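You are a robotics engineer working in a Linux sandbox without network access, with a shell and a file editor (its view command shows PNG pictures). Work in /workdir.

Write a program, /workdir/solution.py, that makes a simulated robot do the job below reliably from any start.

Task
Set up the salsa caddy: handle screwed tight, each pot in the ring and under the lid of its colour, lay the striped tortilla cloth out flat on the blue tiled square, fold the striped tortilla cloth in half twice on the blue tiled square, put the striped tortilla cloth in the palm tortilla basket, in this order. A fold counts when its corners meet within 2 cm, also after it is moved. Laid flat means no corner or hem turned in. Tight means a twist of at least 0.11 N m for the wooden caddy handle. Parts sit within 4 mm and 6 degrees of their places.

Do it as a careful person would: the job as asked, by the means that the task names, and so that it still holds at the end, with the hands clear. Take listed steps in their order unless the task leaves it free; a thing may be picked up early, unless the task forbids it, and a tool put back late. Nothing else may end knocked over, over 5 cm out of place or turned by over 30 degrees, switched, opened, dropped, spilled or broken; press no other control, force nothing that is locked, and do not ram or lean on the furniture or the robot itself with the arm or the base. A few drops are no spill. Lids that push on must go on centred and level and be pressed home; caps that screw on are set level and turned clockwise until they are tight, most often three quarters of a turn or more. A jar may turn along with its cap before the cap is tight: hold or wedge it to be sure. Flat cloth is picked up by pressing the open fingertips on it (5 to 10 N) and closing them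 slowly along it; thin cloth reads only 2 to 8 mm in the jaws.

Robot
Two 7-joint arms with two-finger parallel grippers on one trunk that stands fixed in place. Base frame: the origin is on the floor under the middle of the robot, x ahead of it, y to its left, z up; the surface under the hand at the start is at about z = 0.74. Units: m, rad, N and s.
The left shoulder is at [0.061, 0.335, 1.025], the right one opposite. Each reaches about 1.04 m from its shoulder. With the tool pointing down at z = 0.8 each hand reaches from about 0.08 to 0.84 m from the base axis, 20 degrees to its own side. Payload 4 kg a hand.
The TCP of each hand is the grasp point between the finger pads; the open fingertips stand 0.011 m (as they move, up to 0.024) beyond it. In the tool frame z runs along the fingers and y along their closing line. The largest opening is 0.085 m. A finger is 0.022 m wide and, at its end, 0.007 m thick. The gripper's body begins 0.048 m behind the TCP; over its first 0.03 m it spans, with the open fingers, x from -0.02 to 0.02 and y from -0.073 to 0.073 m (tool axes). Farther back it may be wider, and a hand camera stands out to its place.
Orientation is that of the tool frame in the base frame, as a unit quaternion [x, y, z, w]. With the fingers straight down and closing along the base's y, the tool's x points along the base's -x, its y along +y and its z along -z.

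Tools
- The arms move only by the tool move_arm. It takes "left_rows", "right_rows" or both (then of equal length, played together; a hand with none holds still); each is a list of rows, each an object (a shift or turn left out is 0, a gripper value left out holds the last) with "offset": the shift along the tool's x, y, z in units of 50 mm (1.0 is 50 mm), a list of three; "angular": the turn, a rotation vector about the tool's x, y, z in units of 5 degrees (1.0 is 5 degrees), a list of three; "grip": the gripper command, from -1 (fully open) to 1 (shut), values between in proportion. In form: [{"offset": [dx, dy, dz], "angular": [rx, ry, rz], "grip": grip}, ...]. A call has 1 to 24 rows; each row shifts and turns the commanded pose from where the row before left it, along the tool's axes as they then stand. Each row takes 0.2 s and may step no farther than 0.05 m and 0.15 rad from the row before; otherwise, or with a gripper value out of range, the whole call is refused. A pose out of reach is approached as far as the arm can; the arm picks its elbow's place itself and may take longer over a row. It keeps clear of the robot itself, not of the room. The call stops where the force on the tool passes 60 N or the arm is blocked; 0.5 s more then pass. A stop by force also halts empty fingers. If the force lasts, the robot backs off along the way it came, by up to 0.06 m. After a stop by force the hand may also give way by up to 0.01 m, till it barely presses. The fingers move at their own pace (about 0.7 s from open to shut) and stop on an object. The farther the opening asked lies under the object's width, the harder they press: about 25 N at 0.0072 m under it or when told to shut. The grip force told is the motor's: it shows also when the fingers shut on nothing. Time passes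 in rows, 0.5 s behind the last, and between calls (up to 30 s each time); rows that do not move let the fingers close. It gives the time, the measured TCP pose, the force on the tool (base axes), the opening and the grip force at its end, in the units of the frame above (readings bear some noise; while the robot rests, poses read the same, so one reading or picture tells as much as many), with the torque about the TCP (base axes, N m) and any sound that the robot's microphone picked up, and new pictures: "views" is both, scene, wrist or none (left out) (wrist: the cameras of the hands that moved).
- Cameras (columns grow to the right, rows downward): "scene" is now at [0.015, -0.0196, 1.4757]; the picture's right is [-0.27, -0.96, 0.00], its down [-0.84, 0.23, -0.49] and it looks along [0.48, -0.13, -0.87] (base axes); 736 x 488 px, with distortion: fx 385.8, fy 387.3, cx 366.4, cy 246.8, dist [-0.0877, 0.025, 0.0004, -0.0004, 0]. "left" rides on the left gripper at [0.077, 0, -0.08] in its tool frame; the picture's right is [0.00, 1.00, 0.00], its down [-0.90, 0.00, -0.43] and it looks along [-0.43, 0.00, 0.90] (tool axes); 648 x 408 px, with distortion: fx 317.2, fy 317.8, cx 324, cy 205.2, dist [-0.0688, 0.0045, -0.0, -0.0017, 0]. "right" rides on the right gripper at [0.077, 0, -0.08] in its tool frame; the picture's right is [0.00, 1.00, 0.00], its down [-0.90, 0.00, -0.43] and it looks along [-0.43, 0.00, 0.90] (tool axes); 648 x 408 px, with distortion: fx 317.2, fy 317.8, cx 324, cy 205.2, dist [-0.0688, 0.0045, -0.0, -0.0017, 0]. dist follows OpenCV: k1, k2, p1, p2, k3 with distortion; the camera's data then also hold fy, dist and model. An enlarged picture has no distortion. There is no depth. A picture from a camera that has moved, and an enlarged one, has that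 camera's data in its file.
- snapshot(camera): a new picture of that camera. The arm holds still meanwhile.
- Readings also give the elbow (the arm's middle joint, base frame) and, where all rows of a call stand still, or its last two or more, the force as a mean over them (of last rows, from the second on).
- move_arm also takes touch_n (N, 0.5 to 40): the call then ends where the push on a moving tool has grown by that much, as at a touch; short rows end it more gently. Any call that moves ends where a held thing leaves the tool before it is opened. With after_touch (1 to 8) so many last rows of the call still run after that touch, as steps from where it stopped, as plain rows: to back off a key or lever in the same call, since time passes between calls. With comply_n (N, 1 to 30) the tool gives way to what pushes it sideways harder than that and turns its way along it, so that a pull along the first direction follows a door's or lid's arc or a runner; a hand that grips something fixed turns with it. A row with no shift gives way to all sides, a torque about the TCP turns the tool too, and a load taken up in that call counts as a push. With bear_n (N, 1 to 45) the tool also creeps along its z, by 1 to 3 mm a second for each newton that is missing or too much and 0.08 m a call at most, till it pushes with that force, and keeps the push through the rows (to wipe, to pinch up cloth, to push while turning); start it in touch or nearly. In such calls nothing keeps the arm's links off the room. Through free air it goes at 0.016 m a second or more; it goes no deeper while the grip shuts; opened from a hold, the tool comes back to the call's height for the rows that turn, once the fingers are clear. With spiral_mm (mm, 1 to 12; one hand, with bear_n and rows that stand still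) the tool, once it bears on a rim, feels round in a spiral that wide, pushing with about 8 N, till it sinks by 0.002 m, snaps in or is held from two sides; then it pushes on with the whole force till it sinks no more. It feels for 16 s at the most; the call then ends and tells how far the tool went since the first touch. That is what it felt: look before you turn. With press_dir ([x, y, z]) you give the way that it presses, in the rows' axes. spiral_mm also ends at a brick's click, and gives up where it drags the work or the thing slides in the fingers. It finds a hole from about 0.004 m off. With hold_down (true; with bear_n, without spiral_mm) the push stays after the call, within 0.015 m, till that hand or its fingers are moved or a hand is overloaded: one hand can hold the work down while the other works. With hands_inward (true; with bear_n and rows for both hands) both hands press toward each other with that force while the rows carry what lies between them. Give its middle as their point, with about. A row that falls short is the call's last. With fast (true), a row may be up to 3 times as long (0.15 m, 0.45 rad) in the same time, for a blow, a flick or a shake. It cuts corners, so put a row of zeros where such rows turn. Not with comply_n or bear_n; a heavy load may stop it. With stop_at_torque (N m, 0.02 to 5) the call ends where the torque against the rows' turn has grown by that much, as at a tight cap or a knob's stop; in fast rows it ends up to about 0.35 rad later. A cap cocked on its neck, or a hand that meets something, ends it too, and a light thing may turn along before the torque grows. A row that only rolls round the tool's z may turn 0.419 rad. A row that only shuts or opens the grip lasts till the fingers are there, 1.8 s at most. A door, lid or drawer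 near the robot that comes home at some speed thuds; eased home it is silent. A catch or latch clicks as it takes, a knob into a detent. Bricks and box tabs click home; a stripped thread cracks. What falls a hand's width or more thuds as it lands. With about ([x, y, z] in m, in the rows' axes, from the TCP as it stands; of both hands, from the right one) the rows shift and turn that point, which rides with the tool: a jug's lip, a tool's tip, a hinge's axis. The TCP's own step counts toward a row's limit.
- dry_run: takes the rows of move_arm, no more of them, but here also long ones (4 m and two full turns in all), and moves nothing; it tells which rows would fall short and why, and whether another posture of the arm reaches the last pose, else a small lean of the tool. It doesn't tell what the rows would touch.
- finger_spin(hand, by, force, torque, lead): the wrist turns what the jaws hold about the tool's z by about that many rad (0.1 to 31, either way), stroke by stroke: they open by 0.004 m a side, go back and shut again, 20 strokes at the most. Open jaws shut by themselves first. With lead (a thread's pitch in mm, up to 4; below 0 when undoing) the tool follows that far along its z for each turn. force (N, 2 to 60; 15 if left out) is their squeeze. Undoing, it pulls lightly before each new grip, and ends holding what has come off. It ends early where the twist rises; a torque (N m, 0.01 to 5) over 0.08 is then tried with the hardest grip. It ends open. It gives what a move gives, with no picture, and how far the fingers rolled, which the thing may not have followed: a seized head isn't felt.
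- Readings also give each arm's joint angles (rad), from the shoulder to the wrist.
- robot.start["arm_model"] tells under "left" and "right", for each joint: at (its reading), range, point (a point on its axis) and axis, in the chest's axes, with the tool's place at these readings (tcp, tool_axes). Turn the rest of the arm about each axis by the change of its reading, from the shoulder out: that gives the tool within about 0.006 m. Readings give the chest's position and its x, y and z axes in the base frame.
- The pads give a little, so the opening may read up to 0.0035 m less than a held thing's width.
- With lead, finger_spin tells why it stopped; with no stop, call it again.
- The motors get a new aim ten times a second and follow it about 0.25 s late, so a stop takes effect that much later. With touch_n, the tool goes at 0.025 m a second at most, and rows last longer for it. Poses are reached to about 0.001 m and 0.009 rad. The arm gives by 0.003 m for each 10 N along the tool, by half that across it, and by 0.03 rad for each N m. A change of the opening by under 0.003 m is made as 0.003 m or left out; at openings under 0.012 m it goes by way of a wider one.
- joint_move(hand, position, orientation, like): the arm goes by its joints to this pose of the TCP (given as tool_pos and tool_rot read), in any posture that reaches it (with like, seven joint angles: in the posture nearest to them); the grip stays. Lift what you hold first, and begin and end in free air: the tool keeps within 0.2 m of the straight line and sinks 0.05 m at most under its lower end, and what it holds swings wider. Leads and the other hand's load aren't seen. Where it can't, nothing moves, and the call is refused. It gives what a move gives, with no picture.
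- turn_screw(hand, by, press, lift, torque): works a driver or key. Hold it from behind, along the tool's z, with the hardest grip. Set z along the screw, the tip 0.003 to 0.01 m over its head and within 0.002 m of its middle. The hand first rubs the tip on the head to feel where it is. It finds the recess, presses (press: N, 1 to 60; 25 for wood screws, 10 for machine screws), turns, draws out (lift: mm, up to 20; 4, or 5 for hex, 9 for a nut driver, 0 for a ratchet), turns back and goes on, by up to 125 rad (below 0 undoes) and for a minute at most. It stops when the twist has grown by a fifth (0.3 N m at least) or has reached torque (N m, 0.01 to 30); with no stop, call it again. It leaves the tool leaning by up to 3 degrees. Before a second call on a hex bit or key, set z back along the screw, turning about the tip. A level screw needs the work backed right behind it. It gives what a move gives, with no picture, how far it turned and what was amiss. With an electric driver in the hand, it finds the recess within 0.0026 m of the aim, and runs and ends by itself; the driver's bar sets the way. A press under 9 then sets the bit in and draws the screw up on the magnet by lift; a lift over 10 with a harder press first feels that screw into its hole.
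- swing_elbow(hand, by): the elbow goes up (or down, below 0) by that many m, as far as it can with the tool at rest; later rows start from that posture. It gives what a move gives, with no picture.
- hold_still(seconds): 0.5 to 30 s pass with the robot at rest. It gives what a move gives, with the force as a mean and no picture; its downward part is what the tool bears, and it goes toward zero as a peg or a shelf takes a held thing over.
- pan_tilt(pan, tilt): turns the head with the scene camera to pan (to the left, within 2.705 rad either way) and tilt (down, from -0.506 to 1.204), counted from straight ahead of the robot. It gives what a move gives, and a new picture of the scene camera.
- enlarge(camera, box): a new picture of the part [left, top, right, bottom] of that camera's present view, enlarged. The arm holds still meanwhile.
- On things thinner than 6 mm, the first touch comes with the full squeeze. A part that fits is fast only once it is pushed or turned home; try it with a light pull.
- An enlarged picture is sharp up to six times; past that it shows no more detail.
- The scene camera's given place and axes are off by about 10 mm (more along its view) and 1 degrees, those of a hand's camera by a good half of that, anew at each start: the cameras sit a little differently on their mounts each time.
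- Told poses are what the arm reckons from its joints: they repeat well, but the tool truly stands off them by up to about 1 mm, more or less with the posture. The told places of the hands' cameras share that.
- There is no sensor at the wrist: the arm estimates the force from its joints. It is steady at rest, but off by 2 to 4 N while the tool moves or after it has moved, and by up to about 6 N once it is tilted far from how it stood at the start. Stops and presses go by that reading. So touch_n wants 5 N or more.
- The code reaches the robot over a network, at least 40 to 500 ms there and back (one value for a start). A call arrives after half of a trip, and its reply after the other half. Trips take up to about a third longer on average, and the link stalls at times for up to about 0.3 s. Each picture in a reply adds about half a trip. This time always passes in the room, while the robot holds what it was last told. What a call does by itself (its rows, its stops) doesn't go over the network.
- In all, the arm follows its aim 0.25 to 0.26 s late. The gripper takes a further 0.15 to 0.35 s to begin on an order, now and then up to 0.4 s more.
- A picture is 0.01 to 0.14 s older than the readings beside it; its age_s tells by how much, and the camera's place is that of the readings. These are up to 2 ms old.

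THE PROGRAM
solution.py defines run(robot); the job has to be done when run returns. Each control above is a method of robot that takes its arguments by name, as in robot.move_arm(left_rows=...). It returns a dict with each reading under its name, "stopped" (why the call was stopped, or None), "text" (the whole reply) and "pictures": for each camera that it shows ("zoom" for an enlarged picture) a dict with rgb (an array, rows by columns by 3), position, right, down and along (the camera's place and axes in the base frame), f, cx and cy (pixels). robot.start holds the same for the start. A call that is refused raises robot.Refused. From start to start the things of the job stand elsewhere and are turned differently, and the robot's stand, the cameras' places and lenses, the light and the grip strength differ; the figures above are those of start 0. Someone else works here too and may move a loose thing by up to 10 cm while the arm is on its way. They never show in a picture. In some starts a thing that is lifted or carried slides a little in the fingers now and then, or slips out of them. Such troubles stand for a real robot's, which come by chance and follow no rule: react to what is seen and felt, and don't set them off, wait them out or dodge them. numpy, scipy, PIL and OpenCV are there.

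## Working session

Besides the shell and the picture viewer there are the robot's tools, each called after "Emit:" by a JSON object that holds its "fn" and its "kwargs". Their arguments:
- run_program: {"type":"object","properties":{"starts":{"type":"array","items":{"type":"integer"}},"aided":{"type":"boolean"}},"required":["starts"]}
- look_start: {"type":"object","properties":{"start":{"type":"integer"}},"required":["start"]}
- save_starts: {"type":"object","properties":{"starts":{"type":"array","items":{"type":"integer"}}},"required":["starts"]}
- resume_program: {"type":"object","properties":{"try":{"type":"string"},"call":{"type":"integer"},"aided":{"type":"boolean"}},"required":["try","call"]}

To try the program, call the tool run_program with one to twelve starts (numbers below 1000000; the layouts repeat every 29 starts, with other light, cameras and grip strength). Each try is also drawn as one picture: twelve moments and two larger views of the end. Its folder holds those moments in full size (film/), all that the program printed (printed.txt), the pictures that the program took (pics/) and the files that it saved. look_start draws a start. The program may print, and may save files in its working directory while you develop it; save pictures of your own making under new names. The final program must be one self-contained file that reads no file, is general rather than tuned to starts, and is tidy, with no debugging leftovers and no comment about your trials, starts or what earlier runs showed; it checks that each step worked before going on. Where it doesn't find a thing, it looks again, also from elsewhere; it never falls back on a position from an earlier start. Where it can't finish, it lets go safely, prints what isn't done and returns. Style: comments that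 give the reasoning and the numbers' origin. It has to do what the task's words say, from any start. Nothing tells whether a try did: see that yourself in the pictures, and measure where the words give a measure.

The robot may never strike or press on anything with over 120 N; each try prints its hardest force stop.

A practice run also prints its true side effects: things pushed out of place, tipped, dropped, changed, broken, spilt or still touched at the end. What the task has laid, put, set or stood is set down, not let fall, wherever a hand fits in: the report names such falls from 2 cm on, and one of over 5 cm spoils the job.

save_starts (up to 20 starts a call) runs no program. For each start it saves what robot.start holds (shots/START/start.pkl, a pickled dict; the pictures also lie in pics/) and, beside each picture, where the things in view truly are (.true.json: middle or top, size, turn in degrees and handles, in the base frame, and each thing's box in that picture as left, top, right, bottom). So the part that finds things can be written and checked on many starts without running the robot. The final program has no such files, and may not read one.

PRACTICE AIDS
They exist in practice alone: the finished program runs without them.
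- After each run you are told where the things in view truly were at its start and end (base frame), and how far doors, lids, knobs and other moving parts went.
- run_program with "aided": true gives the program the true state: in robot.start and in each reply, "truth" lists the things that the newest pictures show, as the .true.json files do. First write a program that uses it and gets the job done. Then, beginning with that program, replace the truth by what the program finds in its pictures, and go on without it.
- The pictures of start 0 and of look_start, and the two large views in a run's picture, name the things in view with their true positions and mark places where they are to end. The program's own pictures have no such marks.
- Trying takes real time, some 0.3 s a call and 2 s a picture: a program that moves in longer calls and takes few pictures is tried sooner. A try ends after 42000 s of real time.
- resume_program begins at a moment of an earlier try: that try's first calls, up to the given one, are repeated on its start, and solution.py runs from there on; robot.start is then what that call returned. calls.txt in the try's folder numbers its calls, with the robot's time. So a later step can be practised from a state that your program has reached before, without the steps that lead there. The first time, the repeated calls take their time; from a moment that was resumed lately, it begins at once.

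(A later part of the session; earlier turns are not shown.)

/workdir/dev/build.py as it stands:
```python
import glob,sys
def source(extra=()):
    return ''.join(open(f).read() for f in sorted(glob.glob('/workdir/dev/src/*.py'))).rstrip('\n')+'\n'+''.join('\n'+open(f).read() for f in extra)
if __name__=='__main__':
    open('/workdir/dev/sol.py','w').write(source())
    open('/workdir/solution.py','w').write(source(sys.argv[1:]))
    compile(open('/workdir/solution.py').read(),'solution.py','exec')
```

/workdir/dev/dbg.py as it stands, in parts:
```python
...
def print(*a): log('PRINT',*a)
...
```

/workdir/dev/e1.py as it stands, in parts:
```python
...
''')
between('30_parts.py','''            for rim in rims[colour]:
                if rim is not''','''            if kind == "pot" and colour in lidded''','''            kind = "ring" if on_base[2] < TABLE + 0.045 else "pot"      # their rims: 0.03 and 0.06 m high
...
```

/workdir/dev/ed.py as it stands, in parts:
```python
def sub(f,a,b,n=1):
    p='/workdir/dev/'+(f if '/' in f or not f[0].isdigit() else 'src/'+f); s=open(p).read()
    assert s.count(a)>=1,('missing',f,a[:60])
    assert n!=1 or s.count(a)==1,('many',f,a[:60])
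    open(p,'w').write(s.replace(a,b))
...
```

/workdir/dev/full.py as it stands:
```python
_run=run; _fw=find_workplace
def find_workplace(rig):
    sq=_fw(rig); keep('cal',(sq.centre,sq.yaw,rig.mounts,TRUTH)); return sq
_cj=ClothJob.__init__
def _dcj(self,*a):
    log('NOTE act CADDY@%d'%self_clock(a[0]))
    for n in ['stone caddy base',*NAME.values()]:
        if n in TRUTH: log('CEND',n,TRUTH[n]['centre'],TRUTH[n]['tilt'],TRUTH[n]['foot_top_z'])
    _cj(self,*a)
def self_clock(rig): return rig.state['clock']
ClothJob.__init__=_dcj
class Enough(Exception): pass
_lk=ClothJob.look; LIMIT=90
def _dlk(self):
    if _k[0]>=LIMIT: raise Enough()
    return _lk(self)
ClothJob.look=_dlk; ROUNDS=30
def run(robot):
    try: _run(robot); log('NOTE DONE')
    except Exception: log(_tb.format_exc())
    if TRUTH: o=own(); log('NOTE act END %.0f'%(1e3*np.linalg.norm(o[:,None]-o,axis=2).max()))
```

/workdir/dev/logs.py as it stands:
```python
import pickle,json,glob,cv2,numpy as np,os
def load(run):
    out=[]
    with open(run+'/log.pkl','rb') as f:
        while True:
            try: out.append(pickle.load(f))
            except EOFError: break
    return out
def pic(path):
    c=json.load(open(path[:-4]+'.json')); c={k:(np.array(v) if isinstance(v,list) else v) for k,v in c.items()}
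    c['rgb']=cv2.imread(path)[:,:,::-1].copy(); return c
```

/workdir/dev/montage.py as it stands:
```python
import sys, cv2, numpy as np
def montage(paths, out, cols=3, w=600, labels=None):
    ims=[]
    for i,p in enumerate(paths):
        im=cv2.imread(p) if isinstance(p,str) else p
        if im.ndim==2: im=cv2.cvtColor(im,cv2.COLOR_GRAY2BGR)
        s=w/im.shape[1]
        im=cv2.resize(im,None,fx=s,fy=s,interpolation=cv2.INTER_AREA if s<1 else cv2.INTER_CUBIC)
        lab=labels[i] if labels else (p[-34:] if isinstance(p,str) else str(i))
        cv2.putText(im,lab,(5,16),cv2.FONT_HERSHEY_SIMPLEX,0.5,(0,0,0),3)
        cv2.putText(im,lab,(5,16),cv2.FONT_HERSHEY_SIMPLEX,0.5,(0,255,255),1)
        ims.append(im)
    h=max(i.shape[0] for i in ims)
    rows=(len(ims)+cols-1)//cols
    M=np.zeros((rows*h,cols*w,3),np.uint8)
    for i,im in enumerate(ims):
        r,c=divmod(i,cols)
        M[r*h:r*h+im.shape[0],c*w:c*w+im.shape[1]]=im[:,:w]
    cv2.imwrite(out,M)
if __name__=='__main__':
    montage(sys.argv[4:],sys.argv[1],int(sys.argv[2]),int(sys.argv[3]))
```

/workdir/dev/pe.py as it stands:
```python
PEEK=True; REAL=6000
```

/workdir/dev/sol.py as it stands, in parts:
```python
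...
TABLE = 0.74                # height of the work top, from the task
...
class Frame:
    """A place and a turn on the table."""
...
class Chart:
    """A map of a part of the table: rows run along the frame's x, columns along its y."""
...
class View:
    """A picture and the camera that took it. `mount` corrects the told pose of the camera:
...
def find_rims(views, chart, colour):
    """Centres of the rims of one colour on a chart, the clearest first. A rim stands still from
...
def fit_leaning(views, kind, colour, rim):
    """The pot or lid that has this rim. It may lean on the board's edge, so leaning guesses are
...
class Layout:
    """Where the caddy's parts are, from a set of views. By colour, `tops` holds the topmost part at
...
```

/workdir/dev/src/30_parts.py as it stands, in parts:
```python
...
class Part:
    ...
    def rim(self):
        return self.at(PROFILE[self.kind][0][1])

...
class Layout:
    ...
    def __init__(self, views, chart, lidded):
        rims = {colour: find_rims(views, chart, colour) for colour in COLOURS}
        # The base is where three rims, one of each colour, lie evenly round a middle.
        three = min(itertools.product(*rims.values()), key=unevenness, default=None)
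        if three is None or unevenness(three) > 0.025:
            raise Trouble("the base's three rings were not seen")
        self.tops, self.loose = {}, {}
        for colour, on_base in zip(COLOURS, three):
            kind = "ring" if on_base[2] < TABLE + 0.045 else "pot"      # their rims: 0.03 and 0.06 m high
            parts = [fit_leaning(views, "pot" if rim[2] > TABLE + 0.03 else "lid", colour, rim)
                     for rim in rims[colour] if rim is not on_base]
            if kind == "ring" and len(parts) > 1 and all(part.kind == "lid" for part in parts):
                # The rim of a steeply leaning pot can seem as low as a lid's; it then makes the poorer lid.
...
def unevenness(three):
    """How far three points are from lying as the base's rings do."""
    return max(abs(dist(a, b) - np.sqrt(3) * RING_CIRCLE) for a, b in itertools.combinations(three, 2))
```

```bash
cd /workdir/dev; grep "NOTE act\|PRINT\|Error" /tmp/m/out.txt | tail -20; grep -A12 "act I" /tmp/m/out.txt | sed 's/F=[^]]*]//g; s/Mz=[^ ]* //g; s/g=[^ ]* //g; s/e=\[[^]]*]//g' | cut -c1-220 | head -16; grep -n "PRINT\|NOTE layout" ../runs/104_start206/out.txt | head -5 | cut -c1-250
```

```text
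NOTE act I2:31
NOTE act fold_first
PRINT cloth: the corners do not meet after a fold
NOTE act fold_first
NOTE act fold_secondx
KeyError: 'enough'
NOTE act I2:31
NOTE pair [ 0.4331  0.0027 -0.8253  0.15    0.004   0.    ] (0, 3.141592653589793) 0.0141
  #6 move_arm t=0 real=1  l[24] p=[0.4917, 0.0568, 0.7792]  o=0.005000000000000002 q7=-1.31  r[24] p=[0.3754, -0.0506, 0.7794]  o=0.005000000000000002 q7=0.02   ['']
  #7 move_arm t=0 real=1  l[1] p=[0.4917, 0.0568, 0.769]  o=0.005000000000000002 q7=-1.31  r[1] p=[0.3754, -0.0506, 0.7692]  o=0.005000000000000002 q7=0.02   ['']
  #8 move_arm t=0 real=1 {'bear_n': 18, 'hold_down': True} l[4] p=[0.4917, 0.0568, 0.769]  o=0.005000000000000002 q7=-1.31   ['']
  #9 move_arm t=0 real=1 {'bear_n': 18, 'hold_down': True} l[4] p=[0.4917, 0.0568, 0.769]  o=0.005000000000000002 q7=-1.31   ['']
  #10 move_arm t=0 real=1 {'bear_n': 18, 'hold_down': True} l[4] p=[0.4917, 0.0568, 0.769]  o=0.005000000000000002 q7=-1.31   ['']
  #11 move_arm t=0 real=1 {'bear_n': 18, 'hold_down': True} l[4] p=[0.4917, 0.0568, 0.769]  o=0.005000000000000002 q7=-1.31   ['']
  #12 move_arm t=0 real=1 {'bear_n': 18, 'hold_down': True} l[4] p=[0.4917, 0.0568, 0.769]  o=0.005000000000000002 q7=-1.31   ['']
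  #13 move_arm t=0 real=1 {'bear_n': 6} r[4] p=[0.3754, -0.0506, 0.7692]  o=0.005000000000000002 q7=0.02   ['']
  #14 move_arm t=0 real=1 {'bear_n': 6} r[4] p=[0.3754, -0.0506, 0.7692]  o=0.005000000000000002 q7=0.02   ['']
  #15 move_arm t=0 real=1 {'bear_n': 6} r[4] p=[0.3754, -0.0506, 0.7692]  o=0.005000000000000002 q7=0.02   ['']
  #16 move_arm t=0 real=1 {'bear_n': 6} r[4] p=[0.3754, -0.0506, 0.7692]  o=0.005000000000000002 q7=0.02   ['']
56:NOTE layout stud [-1.2 -0. ] 0.85 | 0.72 | 0.74 H 0.64 loose rl0.97 rp0.87 gl0.81 gp0.92 wl0.97 wp0.98
102:PRINT mount_handle: the red lid was not seen
116:NOTE layout stud [-1.3  0. ] 0.89 | 0.77 | 0.81 H 0.82 loose rl0.96 rp0.91 gl0.86 gp0.97 wl1.00 wp0.98
141:NOTE layout stud [-1.7 -0.1] 0.88 | 0.78 | 0.83 H 0.89 loose rl1.00 rp0.92 gl0.84 gp0.97 wl1.00 wp0.99
172:NOTE layout stud [-1.4 -0.2] 0.89 | green pot s0.80 t0/0 e[-0.4 -1.   0.3] | 0.78 H 0.85 loose rl0.93 rp0.90 gl0.89 wl0.92 wp0.93
```

```bash
cd /workdir/dev; sed -n 1,56p ../runs/104_start206/out.txt | grep -c "snapshot right"; cat > t_l6.py <<'E'
from common import *
run='/workdir/runs/104_start206'
c,y,m,T=pickle.load(open(run+'/cal.pkl','rb')); sq=Frame(c,y)
P=[p for p in sorted(glob.glob(run+'/pics/*_right.png'),key=lambda p:int(p.split('/')[-1].split('_')[0]))]
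ch=Chart(sq,(-.26,.34),(-.68,.12),.0025)
print(T['green pot lid']['centre'],T['green pot lid']['tilt'],T['green salsa pot']['centre'])
for a,b in ((6,12),(12,20)):
    W=[View(pic(p),'right',m['right']) for p in P[a:b]]
    for r in find_rims(W,ch,'green'): print(r,[round(fit_leaning(W,k,'green',r).support,2) for k in ('pot','lid')])
    try: Layout(W,ch,set()); print('ok')
    except Trouble as e: print(e)
E
timeout 200 python3 t_l6.py
```

```text
19
[0.359, -0.446, 0.763] 0 [0.465, -0.339, 0.769]
[ 0.357 -0.446  0.756] [np.float64(0.87), np.float64(0.82)]
[ 0.679 -0.403  0.772] [np.float64(0.79), np.float64(0.94)]
[ 0.464 -0.341  0.788] [np.float64(0.76), np.float64(0.58)]
the green lid was not seen
[ 0.359 -0.446  0.756] [np.float64(0.95), np.float64(0.81)]
[ 0.682 -0.406  0.764] [np.float64(0.78), np.float64(0.81)]
[ 0.464 -0.341  0.788] [np.float64(0.92), np.float64(0.6)]
ok
```

```bash
cd /workdir/dev; cat > e2.py <<'E'
from ed import *
sub('30_parts.py','''        # The base is where three rims, one of each colour, lie evenly round a middle.
        three = min(itertools.product(*rims.values()), key=unevenness, default=None)
''','''        # The base is where three rims, one of each colour, lie evenly round a middle. Loose lids
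        # may do so by chance, but their rims are lower than a ring's 0.03 m.
        three = min(itertools.product(*rims.values()), default=None,
                    key=lambda three: unevenness(three) + sum(max(TABLE + 0.024 - rim[2], 0) for rim in three))
''')
E
python3 e2.py; cat >> t_l6.py <<'E'
S=[l for l in open(run+'/out.txt') if 'snapshot right' in l or 'NOTE layout' in l or 'PRINT' in l]
n=1
for l in S:
    if 'snapshot' in l: n+=1
    elif n<90: print(n,l[:50].strip())
for a,b in ((22,28),(28,36),(36,42)):
    W=[View(pic(p),'right',m['right']) for p in P[a:b]]
    try: print(Layout(W,ch,set()).stud)
    except Trouble as e: print(e)
E
timeout 200 python3 t_l6.py
```

```text
[0.359, -0.446, 0.763] 0 [0.465, -0.339, 0.769]
[ 0.357 -0.446  0.756] [np.float64(0.87), np.float64(0.82)]
[ 0.679 -0.403  0.772] [np.float64(0.79), np.float64(0.94)]
[ 0.464 -0.341  0.788] [np.float64(0.76), np.float64(0.58)]
ok
[ 0.359 -0.446  0.756] [np.float64(0.95), np.float64(0.81)]
[ 0.682 -0.406  0.764] [np.float64(0.78), np.float64(0.81)]
[ 0.464 -0.341  0.788] [np.float64(0.92), np.float64(0.6)]
ok
20 NOTE layout stud [-1.2 -0. ] 0.85 | 0.72 | 0.74 H
36 PRINT mount_handle: the red lid was not seen
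42 NOTE layout stud [-1.3  0. ] 0.89 | 0.77 | 0.81 H
49 NOTE layout stud [-1.7 -0.1] 0.88 | 0.78 | 0.83 H
57 NOTE layout stud [-1.4 -0.2] 0.89 | green pot s0.8
65 NOTE layout stud [-2.1  0.2] 0.88 | green lid s0.5
73 NOTE layout stud [-1.8  0.3] red pot s0.91 t0/0 e[
81 NOTE layout stud [-1.7  0.1] red lid s0.90 t2/0 e[
89 NOTE layout stud [-1.6  0.1] red lid s0.86 t1/0 e[
[ 0.647 -0.349  0.758]
[ 0.648 -0.349  0.758]
[ 0.648 -0.349  0.758]
```

```bash
cd /workdir/dev; cp -r src src_105; echo "PEEK=True; REAL=5400" > pe.py; python3 build.py dbg.py full.py pe.py
```

```text
(no output)
```

Emit:
{"fn": "run_program", "kwargs": {"starts": [208,209,210,211,212,213,214,227,230,231,259,260], "aided": true}}

```text
start 208: the program ran to its end; ended at 1984 s after 737 calls; force stops 0; side effects: tortilla cloth is still touched; picture: runs/105_start208/film.png
truly, at the start (base frame, m): stone caddy base middle [0.745, -0.329, 0.756], turned -86.0 degrees; red salsa pot middle [0.615, -0.141, 0.761], turned 25.0 degrees; red pot lid middle [0.48, -0.325, 0.763], turned -86.0 degrees; green salsa pot middle [0.578, -0.29, 0.769], turned 48.0 degrees; green pot lid middle [0.455, -0.417, 0.763], turned -131.0 degrees; white cream pot middle [0.465, -0.509, 0.769], turned -179.0 degrees; white pot lid middle [0.475, -0.247, 0.763], turned -86.0 degrees; wooden caddy handle middle [0.561, -0.476, 0.81], turned -86.0 degrees; striped tortilla cloth middle [0.824, 0.321, 0.756], its own corners [[0.946, 0.318, 0.755], [0.868, 0.375, 0.747], [0.75, 0.266, 0.741], [0.849, 0.291, 0.744]], 23% lying open; blue tiled square top [0.615, -0.02, 0.74], turned 90.0 degrees; tortilla basket top [0.54, 0.318, 0.745], turned -85.0 degrees; palm tortilla basket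 middle [0.54, 0.318, 0.76], turned -85.0 degrees; purple prep board middle [0.523, -0.359, 0.744], turned -86.0 degrees
truly, at the end (base frame, m): stone caddy base middle [0.704, -0.346, 0.756], turned -86.0 degrees; red salsa pot middle [0.768, -0.341, 0.779], turned 4.0 degrees; red pot lid middle [0.766, -0.342, 0.809], turned -88.0 degrees; green salsa pot middle [0.668, -0.294, 0.779], turned 42.0 degrees; green pot lid middle [0.668, -0.294, 0.809], turned -115.0 degrees; white cream pot middle [0.677, -0.404, 0.779], turned -159.0 degrees; white pot lid middle [0.677, -0.404, 0.809], turned -104.0 degrees; wooden caddy handle middle [0.704, -0.346, 0.82], turned -64.0 degrees; striped tortilla cloth middle [0.579, -0.035, 0.928], its own corners [[0.543, -0.163, 0.781], [0.548, -0.17, 1.017], [0.636, 0.09, 0.995], [0.62, 0.088, 0.82]], 13% lying open; blue tiled square top [0.615, -0.02, 0.74], turned 90.0 degrees; tortilla basket top [0.54, 0.318, 0.745], turned -85.0 degrees; purple prep board middle [0.523, -0.359, 0.744], turned -86.0 degrees; palm tortilla basket middle [0.54, 0.318, 0.76], turned -85.0 degrees

start 209: the program ran to its end; ended at 1981 s after 915 calls; force stops 0; side effects: tortilla cloth is still touched; picture: runs/105_start209/film.png
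truly, at the start (base frame, m): stone caddy base middle [0.603, -0.3, 0.756], turned -169.0 degrees; red salsa pot middle [0.396, -0.087, 0.761], turned 53.0 degrees; red pot lid middle [0.329, -0.331, 0.763], turned -89.0 degrees; green salsa pot middle [0.41, -0.37, 0.769], turned 140.0 degrees; green pot lid middle [0.308, -0.41, 0.763], turned 105.0 degrees; white cream pot middle [0.293, -0.492, 0.769], turned 97.0 degrees; white pot lid middle [0.328, -0.253, 0.763], turned -89.0 degrees; wooden caddy handle middle [0.401, -0.486, 0.81], turned -89.0 degrees; striped tortilla cloth middle [0.677, 0.381, 0.754], its own corners [[0.802, 0.398, 0.741], [0.739, 0.428, 0.741], [0.614, 0.321, 0.741], [0.71, 0.312, 0.74]], 26% lying open; blue tiled square top [0.465, -0.02, 0.74], turned 90.0 degrees; tortilla basket top [0.398, 0.31, 0.745], turned -89.0 degrees; palm tortilla basket middle [0.398, 0.31, 0.76], turned -89.0 degrees; purple prep board middle [0.369, -0.366, 0.744], turned -89.0 degrees; caddy leaflet middle [0.869, -0.139, 0.873], turned -98.0 degrees
truly, at the end (base frame, m): stone caddy base middle [0.58, -0.324, 0.756], turned -169.0 degrees; red salsa pot middle [0.592, -0.387, 0.779], turned 11.0 degrees; red pot lid middle [0.592, -0.388, 0.809], turned -89.0 degrees; green salsa pot middle [0.629, -0.283, 0.779], turned 155.0 degrees; green pot lid middle [0.629, -0.282, 0.809], turned 128.0 degrees; white cream pot middle [0.519, -0.304, 0.779], turned 164.0 degrees; white pot lid middle [0.518, -0.303, 0.809], turned -70.0 degrees; wooden caddy handle middle [0.58, -0.324, 0.82], turned -57.0 degrees; striped tortilla cloth middle [0.429, -0.003, 0.922], its own corners [[0.397, 0.143, 1.027], [0.491, -0.126, 1.028], [0.488, -0.103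, 0.785], [0.391, 0.126, 0.78]], 9% lying open; blue tiled square top [0.465, -0.02, 0.74], turned 90.0 degrees; tortilla basket top [0.398, 0.31, 0.745], turned -89.0 degrees; palm tortilla basket middle [0.398, 0.31, 0.76], turned -89.0 degrees; purple prep board middle [0.369, -0.366, 0.744], turned -89.0 degrees

start 210: the program ran to its end; ended at 1295 s after 493 calls; force stops 0; side effects: none; picture: runs/105_start210/film.png
truly, at the start (base frame, m): stone caddy base middle [0.635, -0.27, 0.756], turned -90.0 degrees; red salsa pot middle [0.478, -0.111, 0.765], turned 63.0 degrees; red pot lid middle [0.382, -0.252, 0.763], turned -88.0 degrees; green salsa pot middle [0.485, -0.252, 0.769], turned 15.0 degrees; green pot lid middle [0.362, -0.364, 0.763], turned -2.0 degrees; white cream pot middle [0.465, -0.327, 0.769], turned -88.0 degrees; white pot lid middle [0.379, -0.174, 0.763], turned -88.0 degrees; wooden caddy handle middle [0.457, -0.405, 0.81], turned -88.0 degrees; striped tortilla cloth middle [0.751, 0.426, 0.755], its own corners [[0.87, 0.376, 0.759], [0.821, 0.457, 0.742], [0.704, 0.438, 0.754], [0.786, 0.36, 0.741]], 26% lying open; blue tiled square top [0.515, 0.03, 0.74], turned 90.0 degrees; tortilla basket top [0.425, 0.353, 0.745], turned -88.0 degrees; palm tortilla basket middle [0.425, 0.353, 0.76], turned -88.0 degrees; purple prep board middle [0.423, -0.286, 0.744], turned -88.0 degrees
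truly, at the end (base frame, m): stone caddy base middle [0.635, -0.27, 0.756], turned -90.0 degrees; red salsa pot middle [0.699, -0.271, 0.779], turned -21.0 degrees; red pot lid middle [0.697, -0.271, 0.809], turned -96.0 degrees; green salsa pot middle [0.603, -0.215, 0.779], turned 10.0 degrees; green pot lid middle [0.603, -0.215, 0.809], turned 16.0 degrees; white cream pot middle [0.603, -0.326, 0.779], turned -89.0 degrees; white pot lid middle [0.603, -0.325, 0.809], turned -113.0 degrees; wooden caddy handle middle [0.635, -0.27, 0.82], turned -66.0 degrees; striped tortilla cloth middle [0.427, 0.356, 0.748], its own corners [[0.353, 0.425, 0.753], [0.357, 0.425, 0.746], [0.352, 0.424, 0.746], [0.352, 0.42, 0.747]], 26% lying open; blue tiled square top [0.515, 0.03, 0.74], turned 90.0 degrees; tortilla basket top [0.425, 0.353, 0.745], turned -88.0 degrees; palm tortilla basket middle [0.425, 0.353, 0.76], turned -88.0 degrees; purple prep board middle [0.423, -0.286, 0.744], turned -88.0 degrees

start 211: the program ran to its end; ended at 1650 s after 645 calls; force stops 0; side effects: tortilla cloth is still touched; something was spilt; picture: runs/105_start211/film.png
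truly, at the start (base frame, m): stone caddy base middle [0.637, -0.367, 0.756], turned -7.0 degrees; red salsa pot middle [0.423, -0.16, 0.766], turned 4.0 degrees; red pot lid middle [0.299, -0.345, 0.763], turned 1.0 degrees; green salsa pot middle [0.415, -0.289, 0.769], turned -90.0 degrees; green pot lid middle [0.327, -0.442, 0.763], turned 98.0 degrees; white cream pot middle [0.415, -0.367, 0.769], turned -90.0 degrees; white pot lid middle [0.335, -0.166, 0.761], turned -10.0 degrees; wooden caddy handle middle [0.405, -0.445, 0.81], turned -90.0 degrees; striped tortilla cloth middle [0.662, 0.361, 0.757], its own corners [[0.783, 0.338, 0.747], [0.729, 0.413, 0.741], [0.598, 0.288, 0.741], [0.707, 0.346, 0.761]], 24% lying open; blue tiled square top [0.465, 0.03, 0.74], turned 90.0 degrees; tortilla basket top [0.374, 0.336, 0.745], turned -92.0 degrees; purple prep board middle [0.375, -0.325, 0.744], turned -90.0 degrees; palm tortilla basket middle [0.374, 0.336, 0.76], turned -92.0 degrees
truly, at the end (base frame, m): stone caddy base middle [0.637, -0.367, 0.756], turned -7.0 degrees; red salsa pot middle [0.645, -0.304, 0.779], turned -1.0 degrees; red pot lid middle [0.646, -0.304, 0.809], turned 13.0 degrees; green salsa pot middle [0.578, -0.392, 0.779], turned -129.0 degrees; green pot lid middle [0.58, -0.391, 0.809], turned 89.0 degrees; white cream pot middle [0.687, -0.406, 0.779], turned -93.0 degrees; white pot lid middle [0.687, -0.407, 0.809], turned -49.0 degrees; wooden caddy handle middle [0.637, -0.367, 0.82], turned -72.0 degrees; striped tortilla cloth middle [0.459, 0.036, 0.741], its own corners [[0.607, 0.184, 0.741], [0.604, -0.108, 0.745], [0.313, -0.111, 0.743], [0.346, 0.152, 0.741]], 97% lying open; blue tiled square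 top [0.465, 0.03, 0.74], turned 90.0 degrees; tortilla basket top [0.374, 0.336, 0.745], turned -92.0 degrees; palm tortilla basket middle [0.374, 0.336, 0.76], turned -92.0 degrees; purple prep board middle [0.375, -0.325, 0.744], turned -90.0 degrees; caddy leaflet middle [0.851, 0.068, 0.873], turned -84.0 degrees

start 212: the program ran to its end; ended at 1797 s after 809 calls; force stops 0; side effects: tortilla cloth is still touched; picture: runs/105_start212/film.png
truly, at the start (base frame, m): stone caddy base middle [0.689, -0.219, 0.756], turned 89.0 degrees; red salsa pot middle [0.515, -0.211, 0.769], turned -90.0 degrees; red pot lid middle [0.437, -0.248, 0.763], turned -86.0 degrees; green salsa pot middle [0.515, -0.289, 0.769], turned -90.0 degrees; green pot lid middle [0.406, -0.4, 0.763], turned -44.0 degrees; white cream pot middle [0.497, -0.364, 0.769], turned -177.0 degrees; white pot lid middle [0.431, -0.109, 0.755], turned -148.0 degrees; wooden caddy handle middle [0.505, -0.445, 0.81], turned -90.0 degrees; striped tortilla cloth middle [0.774, 0.368, 0.757], its own corners [[0.893, 0.327, 0.741], [0.848, 0.385, 0.745], [0.715, 0.363, 0.741], [0.762, 0.285, 0.741]], 25% lying open; blue tiled square top [0.565, 0.03, 0.74], turned 90.0 degrees; tortilla basket top [0.498, 0.349, 0.745], turned -88.0 degrees; purple prep board middle [0.475, -0.325, 0.744], turned -90.0 degrees; palm tortilla basket middle [0.498, 0.349, 0.76], turned -88.0 degrees
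truly, at the end (base frame, m): stone caddy base middle [0.689, -0.263, 0.756], turned 89.0 degrees; red salsa pot middle [0.626, -0.262, 0.779], turned -70.0 degrees; red pot lid middle [0.626, -0.263, 0.809], turned -63.0 degrees; green salsa pot middle [0.721, -0.319, 0.779], turned -96.0 degrees; green pot lid middle [0.721, -0.319, 0.809], turned -30.0 degrees; white cream pot middle [0.721, -0.208, 0.779], turned -164.0 degrees; white pot lid middle [0.722, -0.208, 0.809], turned -170.0 degrees; wooden caddy handle middle [0.689, -0.263, 0.82], turned -62.0 degrees; striped tortilla cloth middle [0.565, 0.003, 0.744], its own corners [[0.652, 0.116, 0.741], [0.651, 0.103, 0.751], [0.426, 0.018, 0.75], [0.423, 0.02, 0.741]], 43% lying open; blue tiled square top [0.565, 0.03, 0.74], turned 90.0 degrees; tortilla basket top [0.498, 0.349, 0.745], turned -88.0 degrees; purple prep board middle [0.475, -0.325, 0.744], turned -90.0 degrees; palm tortilla basket middle [0.498, 0.349, 0.76], turned -88.0 degrees; caddy leaflet middle [0.963, -0.096, 0.873], turned -93.0 degrees

start 213: the program ran to its end; ended at 1892 s after 753 calls; force stops 0; side effects: tortilla cloth is still touched; picture: runs/105_start213/film.png
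truly, at the start (base frame, m): stone caddy base middle [0.56, -0.316, 0.756], turned 8.0 degrees; red salsa pot middle [0.432, -0.148, 0.761], turned 47.0 degrees; red pot lid middle [0.29, -0.412, 0.763], turned -86.0 degrees; green salsa pot middle [0.37, -0.406, 0.769], turned -86.0 degrees; green pot lid middle [0.271, -0.554, 0.763], turned -158.0 degrees; white cream pot middle [0.39, -0.488, 0.769], turned -41.0 degrees; white pot lid middle [0.279, -0.292, 0.762], turned -8.0 degrees; wooden caddy handle middle [0.371, -0.562, 0.81], turned -86.0 degrees; striped tortilla cloth middle [0.598, 0.279, 0.758], its own corners [[0.713, 0.284, 0.743], [0.653, 0.317, 0.745], [0.547, 0.268, 0.741], [0.651, 0.256, 0.765]], 20% lying open; blue tiled square top [0.415, -0.07, 0.74], turned 90.0 degrees; tortilla basket top [0.351, 0.239, 0.745], turned -91.0 degrees; palm tortilla basket middle [0.351, 0.239, 0.76], turned -91.0 degrees; purple prep board middle [0.333, -0.445, 0.744], turned -86.0 degrees; caddy leaflet middle [0.815, -0.189, 0.873], turned -81.0 degrees
truly, at the end (base frame, m): stone caddy base middle [0.559, -0.36, 0.756], turned 8.0 degrees; green salsa pot middle [0.509, -0.399, 0.779], turned -109.0 degrees; green pot lid middle [0.512, -0.397, 0.813], turned -134.0 degrees; wooden caddy handle middle [0.559, -0.36, 0.82], turned -42.0 degrees; striped tortilla cloth middle [0.369, -0.093, 0.766], its own corners [[0.408, -0.088, 0.741], [0.421, -0.143, 0.741], [0.379, 0.004, 0.741], [0.354, -0.034, 0.744]], 23% lying open; blue tiled square top [0.415, -0.07, 0.74], turned 90.0 degrees; tortilla basket top [0.351, 0.239, 0.745], turned -91.0 degrees; palm tortilla basket middle [0.351, 0.239, 0.76], turned -91.0 degrees; purple prep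 board middle [0.333, -0.445, 0.744], turned -86.0 degrees

start 214: the program ran to its end; ended at 957 s after 414 calls; force stops 0; side effects: none; picture: runs/105_start214/film.png
truly, at the start (base frame, m): stone caddy base middle [0.69, -0.319, 0.756], turned -80.0 degrees; red salsa pot middle [0.468, -0.051, 0.761], turned -46.0 degrees; red pot lid middle [0.52, -0.365, 0.763], turned -87.0 degrees; green salsa pot middle [0.515, -0.289, 0.769], turned -90.0 degrees; green pot lid middle [0.435, -0.367, 0.763], turned -90.0 degrees; white cream pot middle [0.442, -0.469, 0.769], turned -15.0 degrees; white pot lid middle [0.43, -0.187, 0.763], turned -113.0 degrees; wooden caddy handle middle [0.505, -0.445, 0.81], turned -90.0 degrees; striped tortilla cloth middle [0.776, 0.362, 0.756], its own corners [[0.889, 0.332, 0.741], [0.831, 0.4, 0.746], [0.713, 0.331, 0.741], [0.824, 0.344, 0.762]], 19% lying open; blue tiled square top [0.565, 0.03, 0.74], turned 90.0 degrees; tortilla basket top [0.5, 0.354, 0.745], turned -93.0 degrees; palm tortilla basket middle [0.5, 0.354, 0.76], turned -93.0 degrees; purple prep board middle [0.475, -0.325, 0.744], turned -90.0 degrees
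truly, at the end (base frame, m): stone caddy base middle [0.689, -0.319, 0.756], turned -81.0 degrees; red salsa pot middle [0.752, -0.308, 0.779], turned -76.0 degrees; red pot lid middle [0.753, -0.308, 0.809], turned -39.0 degrees; green salsa pot middle [0.648, -0.269, 0.779], turned -92.0 degrees; green pot lid middle [0.649, -0.268, 0.809], turned -80.0 degrees; white cream pot middle [0.666, -0.378, 0.779], turned 3.0 degrees; white pot lid middle [0.668, -0.377, 0.809], turned -141.0 degrees; wooden caddy handle middle [0.689, -0.319, 0.82], turned -75.0 degrees; striped tortilla cloth middle [0.504, 0.358, 0.748], its own corners [[0.44, 0.43, 0.751], [0.439, 0.431, 0.754], [0.44, 0.434, 0.746], [0.44, 0.433, 0.747]], 26% lying open; blue tiled square top [0.565, 0.03, 0.74], turned 90.0 degrees; tortilla basket top [0.501, 0.354, 0.745], turned -93.0 degrees; palm tortilla basket middle [0.501, 0.354, 0.76], turned -93.0 degrees; purple prep board middle [0.475, -0.325, 0.744], turned -90.0 degrees

start 227: the program ran to its end; ended at 1689 s after 718 calls; force stops 1, the hardest at 62 N; side effects: spilled 16 ml or g; something was spilt; picture: runs/105_start227/film.png
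truly, at the start (base frame, m): stone caddy base middle [0.603, -0.377, 0.756], turned -107.0 degrees; red salsa pot middle [0.461, -0.173, 0.765], turned 123.0 degrees; red pot lid middle [0.323, -0.286, 0.763], turned -90.0 degrees; green salsa pot middle [0.274, -0.446, 0.767], turned -101.0 degrees; green pot lid middle [0.322, -0.364, 0.763], turned -90.0 degrees; white cream pot middle [0.402, -0.364, 0.769], turned -90.0 degrees; white pot lid middle [0.323, -0.208, 0.763], turned -90.0 degrees; wooden caddy handle middle [0.392, -0.442, 0.81], turned -90.0 degrees; striped tortilla cloth middle [0.651, 0.43, 0.758], its own corners [[0.774, 0.419, 0.741], [0.714, 0.461, 0.747], [0.612, 0.415, 0.741], [0.701, 0.395, 0.767]], 20% lying open; blue tiled square top [0.465, 0.03, 0.74], turned 90.0 degrees; tortilla basket top [0.385, 0.345, 0.745], turned -89.0 degrees; palm tortilla basket middle [0.385, 0.345, 0.76], turned -89.0 degrees; purple prep board middle [0.362, -0.322, 0.744], turned -90.0 degrees; caddy leaflet middle [0.848, 0.004, 0.873], turned -97.0 degrees
truly, at the end (base frame, m): stone caddy base middle [0.603, -0.377, 0.756], turned -106.0 degrees; red salsa pot middle [0.664, -0.395, 0.779], turned 110.0 degrees; red pot lid middle [0.664, -0.395, 0.809], turned -93.0 degrees; green salsa pot middle [0.588, -0.315, 0.779], turned -5.0 degrees; green pot lid middle [0.588, -0.315, 0.809], turned -83.0 degrees; white cream pot middle [0.557, -0.421, 0.779], turned -94.0 degrees; white pot lid middle [0.558, -0.422, 0.809], turned -125.0 degrees; wooden caddy handle middle [0.603, -0.377, 0.82], turned -72.0 degrees; striped tortilla cloth middle [0.462, 0.001, 0.742], its own corners [[0.576, 0.119, 0.753], [0.569, 0.121, 0.741], [0.297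, 0.0, 0.741], [0.305, 0.006, 0.748]], 51% lying open; blue tiled square top [0.465, 0.03, 0.74], turned 90.0 degrees; tortilla basket top [0.385, 0.345, 0.745], turned -89.0 degrees; palm tortilla basket middle [0.385, 0.345, 0.76], turned -89.0 degrees; purple prep board middle [0.362, -0.322, 0.744], turned -90.0 degrees

start 230: the program ran to its end; ended at 1743 s after 747 calls; force stops 0; side effects: tortilla cloth is still touched; picture: runs/105_start230/film.png
truly, at the start (base frame, m): stone caddy base middle [0.68, -0.072, 0.756], turned 96.0 degrees; red salsa pot middle [0.515, -0.111, 0.769], turned -90.0 degrees; red pot lid middle [0.42, -0.361, 0.763], turned -171.0 degrees; green salsa pot middle [0.515, -0.189, 0.769], turned -90.0 degrees; green pot lid middle [0.435, -0.267, 0.763], turned -90.0 degrees; white cream pot middle [0.566, -0.276, 0.766], turned 142.0 degrees; white pot lid middle [0.424, -0.056, 0.759], turned -80.0 degrees; wooden caddy handle middle [0.505, -0.345, 0.81], turned -90.0 degrees; striped tortilla cloth middle [0.806, 0.51, 0.759], its own corners [[0.893, 0.437, 0.745], [0.861, 0.518, 0.741], [0.799, 0.526, 0.777], [0.853, 0.456, 0.788]], 20% lying open; blue tiled square top [0.565, 0.13, 0.74], turned 90.0 degrees; tortilla basket top [0.497, 0.453, 0.745], turned -94.0 degrees; purple prep board middle [0.475, -0.225, 0.744], turned -90.0 degrees; palm tortilla basket middle [0.497, 0.453, 0.76], turned -94.0 degrees
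truly, at the end (base frame, m): stone caddy base middle [0.68, -0.116, 0.756], turned 96.0 degrees; red salsa pot middle [0.616, -0.123, 0.779], turned -66.0 degrees; red pot lid middle [0.615, -0.122, 0.809], turned -117.0 degrees; green salsa pot middle [0.718, -0.167, 0.779], turned -92.0 degrees; green pot lid middle [0.718, -0.166, 0.809], turned -84.0 degrees; white cream pot middle [0.706, -0.057, 0.779], turned -149.0 degrees; white pot lid middle [0.706, -0.057, 0.809], turned -139.0 degrees; wooden caddy handle middle [0.68, -0.116, 0.82], turned -65.0 degrees; striped tortilla cloth middle [0.547, 0.148, 0.743], its own corners [[0.656, -0.001, 0.741], [0.654, 0.29, 0.741], [0.407, 0.293, 0.744], [0.413, 0.004, 0.751]], 85% lying open; blue tiled square top [0.565, 0.13, 0.74], turned 90.0 degrees; tortilla basket top [0.497, 0.453, 0.745], turned -94.0 degrees; palm tortilla basket middle [0.497, 0.453, 0.76], turned -94.0 degrees; caddy leaflet middle [0.929, -0.037, 0.873], turned -94.0 degrees; purple prep board middle [0.475, -0.225, 0.744], turned -90.0 degrees

start 231: the program ran to its end; ended at 2039 s after 813 calls; force stops 0; side effects: tortilla cloth is still touched; picture: runs/105_start231/film.png
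truly, at the start (base frame, m): stone caddy base middle [0.635, -0.27, 0.756], turned -90.0 degrees; red salsa pot middle [0.493, -0.187, 0.769], turned 5.0 degrees; red pot lid middle [0.353, -0.262, 0.763], turned -70.0 degrees; green salsa pot middle [0.465, -0.289, 0.769], turned -90.0 degrees; green pot lid middle [0.375, -0.348, 0.763], turned -81.0 degrees; white cream pot middle [0.389, -0.489, 0.766], turned -104.0 degrees; white pot lid middle [0.372, -0.092, 0.755], turned 37.0 degrees; wooden caddy handle middle [0.455, -0.445, 0.81], turned -90.0 degrees; striped tortilla cloth middle [0.684, 0.353, 0.757], its own corners [[0.802, 0.329, 0.757], [0.739, 0.41, 0.741], [0.652, 0.328, 0.763], [0.719, 0.293, 0.741]], 22% lying open; blue tiled square top [0.515, 0.03, 0.74], turned 90.0 degrees; tortilla basket top [0.449, 0.354, 0.745], turned -87.0 degrees; purple prep board middle [0.425, -0.325, 0.744], turned -90.0 degrees; palm tortilla basket middle [0.449, 0.354, 0.76], turned -87.0 degrees
truly, at the end (base frame, m): stone caddy base middle [0.635, -0.27, 0.756], turned -90.0 degrees; red salsa pot middle [0.699, -0.269, 0.779], turned -9.0 degrees; red pot lid middle [0.698, -0.27, 0.809], turned -77.0 degrees; green salsa pot middle [0.603, -0.215, 0.779], turned -84.0 degrees; green pot lid middle [0.603, -0.214, 0.809], turned -67.0 degrees; white cream pot middle [0.602, -0.325, 0.779], turned -129.0 degrees; white pot lid middle [0.602, -0.326, 0.809], turned -1.0 degrees; wooden caddy handle middle [0.635, -0.27, 0.82], turned -65.0 degrees; striped tortilla cloth middle [0.467, 0.047, 1.031], its own corners [[0.498, 0.041, 1.121], [0.465, 0.144, 0.935], [0.47, -0.068, 0.889], [0.509, -0.046, 1.098]], 15% lying open; blue tiled square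 top [0.515, 0.03, 0.74], turned 90.0 degrees; tortilla basket top [0.449, 0.354, 0.745], turned -87.0 degrees

start 259: the program ran to its end; ended at 1797 s after 793 calls; force stops 0; side effects: tortilla cloth is still touched; picture: runs/105_start259/film.png
truly, at the start (base frame, m): stone caddy base middle [0.68, -0.072, 0.756], turned 96.0 degrees; red salsa pot middle [0.515, -0.111, 0.769], turned -90.0 degrees; red pot lid middle [0.42, -0.361, 0.763], turned -171.0 degrees; green salsa pot middle [0.515, -0.189, 0.769], turned -90.0 degrees; green pot lid middle [0.435, -0.267, 0.763], turned -90.0 degrees; white cream pot middle [0.566, -0.276, 0.766], turned 142.0 degrees; white pot lid middle [0.424, -0.056, 0.759], turned -80.0 degrees; wooden caddy handle middle [0.505, -0.345, 0.81], turned -90.0 degrees; striped tortilla cloth middle [0.806, 0.51, 0.759], its own corners [[0.893, 0.437, 0.745], [0.861, 0.518, 0.741], [0.799, 0.526, 0.777], [0.853, 0.456, 0.788]], 20% lying open; blue tiled square top [0.565, 0.13, 0.74], turned 90.0 degrees; tortilla basket top [0.497, 0.453, 0.745], turned -94.0 degrees; purple prep board middle [0.475, -0.225, 0.744], turned -90.0 degrees; palm tortilla basket middle [0.497, 0.453, 0.76], turned -94.0 degrees
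truly, at the end (base frame, m): stone caddy base middle [0.681, -0.115, 0.756], turned 96.0 degrees; red salsa pot middle [0.617, -0.122, 0.779], turned -43.0 degrees; red pot lid middle [0.616, -0.123, 0.809], turned -118.0 degrees; green salsa pot middle [0.718, -0.166, 0.779], turned -92.0 degrees; green pot lid middle [0.719, -0.166, 0.809], turned -84.0 degrees; striped tortilla cloth middle [0.414, -0.147, 0.748], its own corners [[0.345, -0.121, 0.642], [0.416, -0.283, 0.755], [0.499, -0.206, 0.749], [0.489, 0.022, 0.741]], 45% lying open; blue tiled square top [0.565, 0.13, 0.74], turned 90.0 degrees; tortilla basket top [0.498, 0.454, 0.745], turned -93.0 degrees; purple prep board middle [0.475, -0.225, 0.744], turned -90.0 degrees; caddy leaflet middle [0.929, -0.037, 0.873], turned -94.0 degrees

start 260: the program ran to its end; ended at 1785 s after 771 calls; force stops 0; side effects: tortilla cloth is still touched; something was spilt; picture: runs/105_start260/film.png
truly, at the start (base frame, m): stone caddy base middle [0.635, -0.27, 0.756], turned -90.0 degrees; red salsa pot middle [0.493, -0.187, 0.769], turned 5.0 degrees; red pot lid middle [0.353, -0.262, 0.763], turned -70.0 degrees; green salsa pot middle [0.465, -0.289, 0.769], turned -90.0 degrees; green pot lid middle [0.375, -0.348, 0.763], turned -81.0 degrees; white cream pot middle [0.389, -0.489, 0.766], turned -104.0 degrees; white pot lid middle [0.372, -0.092, 0.755], turned 37.0 degrees; wooden caddy handle middle [0.455, -0.445, 0.81], turned -90.0 degrees; striped tortilla cloth middle [0.684, 0.353, 0.757], its own corners [[0.802, 0.329, 0.757], [0.739, 0.41, 0.741], [0.652, 0.328, 0.763], [0.719, 0.293, 0.741]], 22% lying open; blue tiled square top [0.515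, 0.03, 0.74], turned 90.0 degrees; tortilla basket top [0.449, 0.354, 0.745], turned -87.0 degrees; purple prep board middle [0.425, -0.325, 0.744], turned -90.0 degrees; palm tortilla basket middle [0.449, 0.354, 0.76], turned -87.0 degrees
truly, at the end (base frame, m): stone caddy base middle [0.635, -0.27, 0.756], turned -90.0 degrees; red salsa pot middle [0.699, -0.27, 0.779], turned -7.0 degrees; red pot lid middle [0.698, -0.269, 0.809], turned -76.0 degrees; green salsa pot middle [0.603, -0.215, 0.779], turned -84.0 degrees; green pot lid middle [0.603, -0.215, 0.809], turned -68.0 degrees; white cream pot middle [0.604, -0.325, 0.779], turned -129.0 degrees; white pot lid middle [0.605, -0.323, 0.809], turned 0.0 degrees; wooden caddy handle middle [0.635, -0.27, 0.82], turned -67.0 degrees; striped tortilla cloth middle [0.552, 0.064, 0.751], its own corners [[0.507, -0.019, 0.741], [0.693, 0.111, 0.741], [0.583, 0.069, 0.741], [0.414, 0.013, 0.746]], 30% lying open; blue tiled square top [0.515, 0.03, 0.74], turned 90.0 degrees; tortilla basket top [0.449, 0.354, 0.745], turned -87.0 degrees; caddy leaflet middle [0.916, 0.047, 0.873], turned -86.0 degrees; palm tortilla basket middle [0.449, 0.354, 0.76], turned -87.0 degrees; purple prep board middle [0.425, -0.325, 0.744], turned -90.0 degrees
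```

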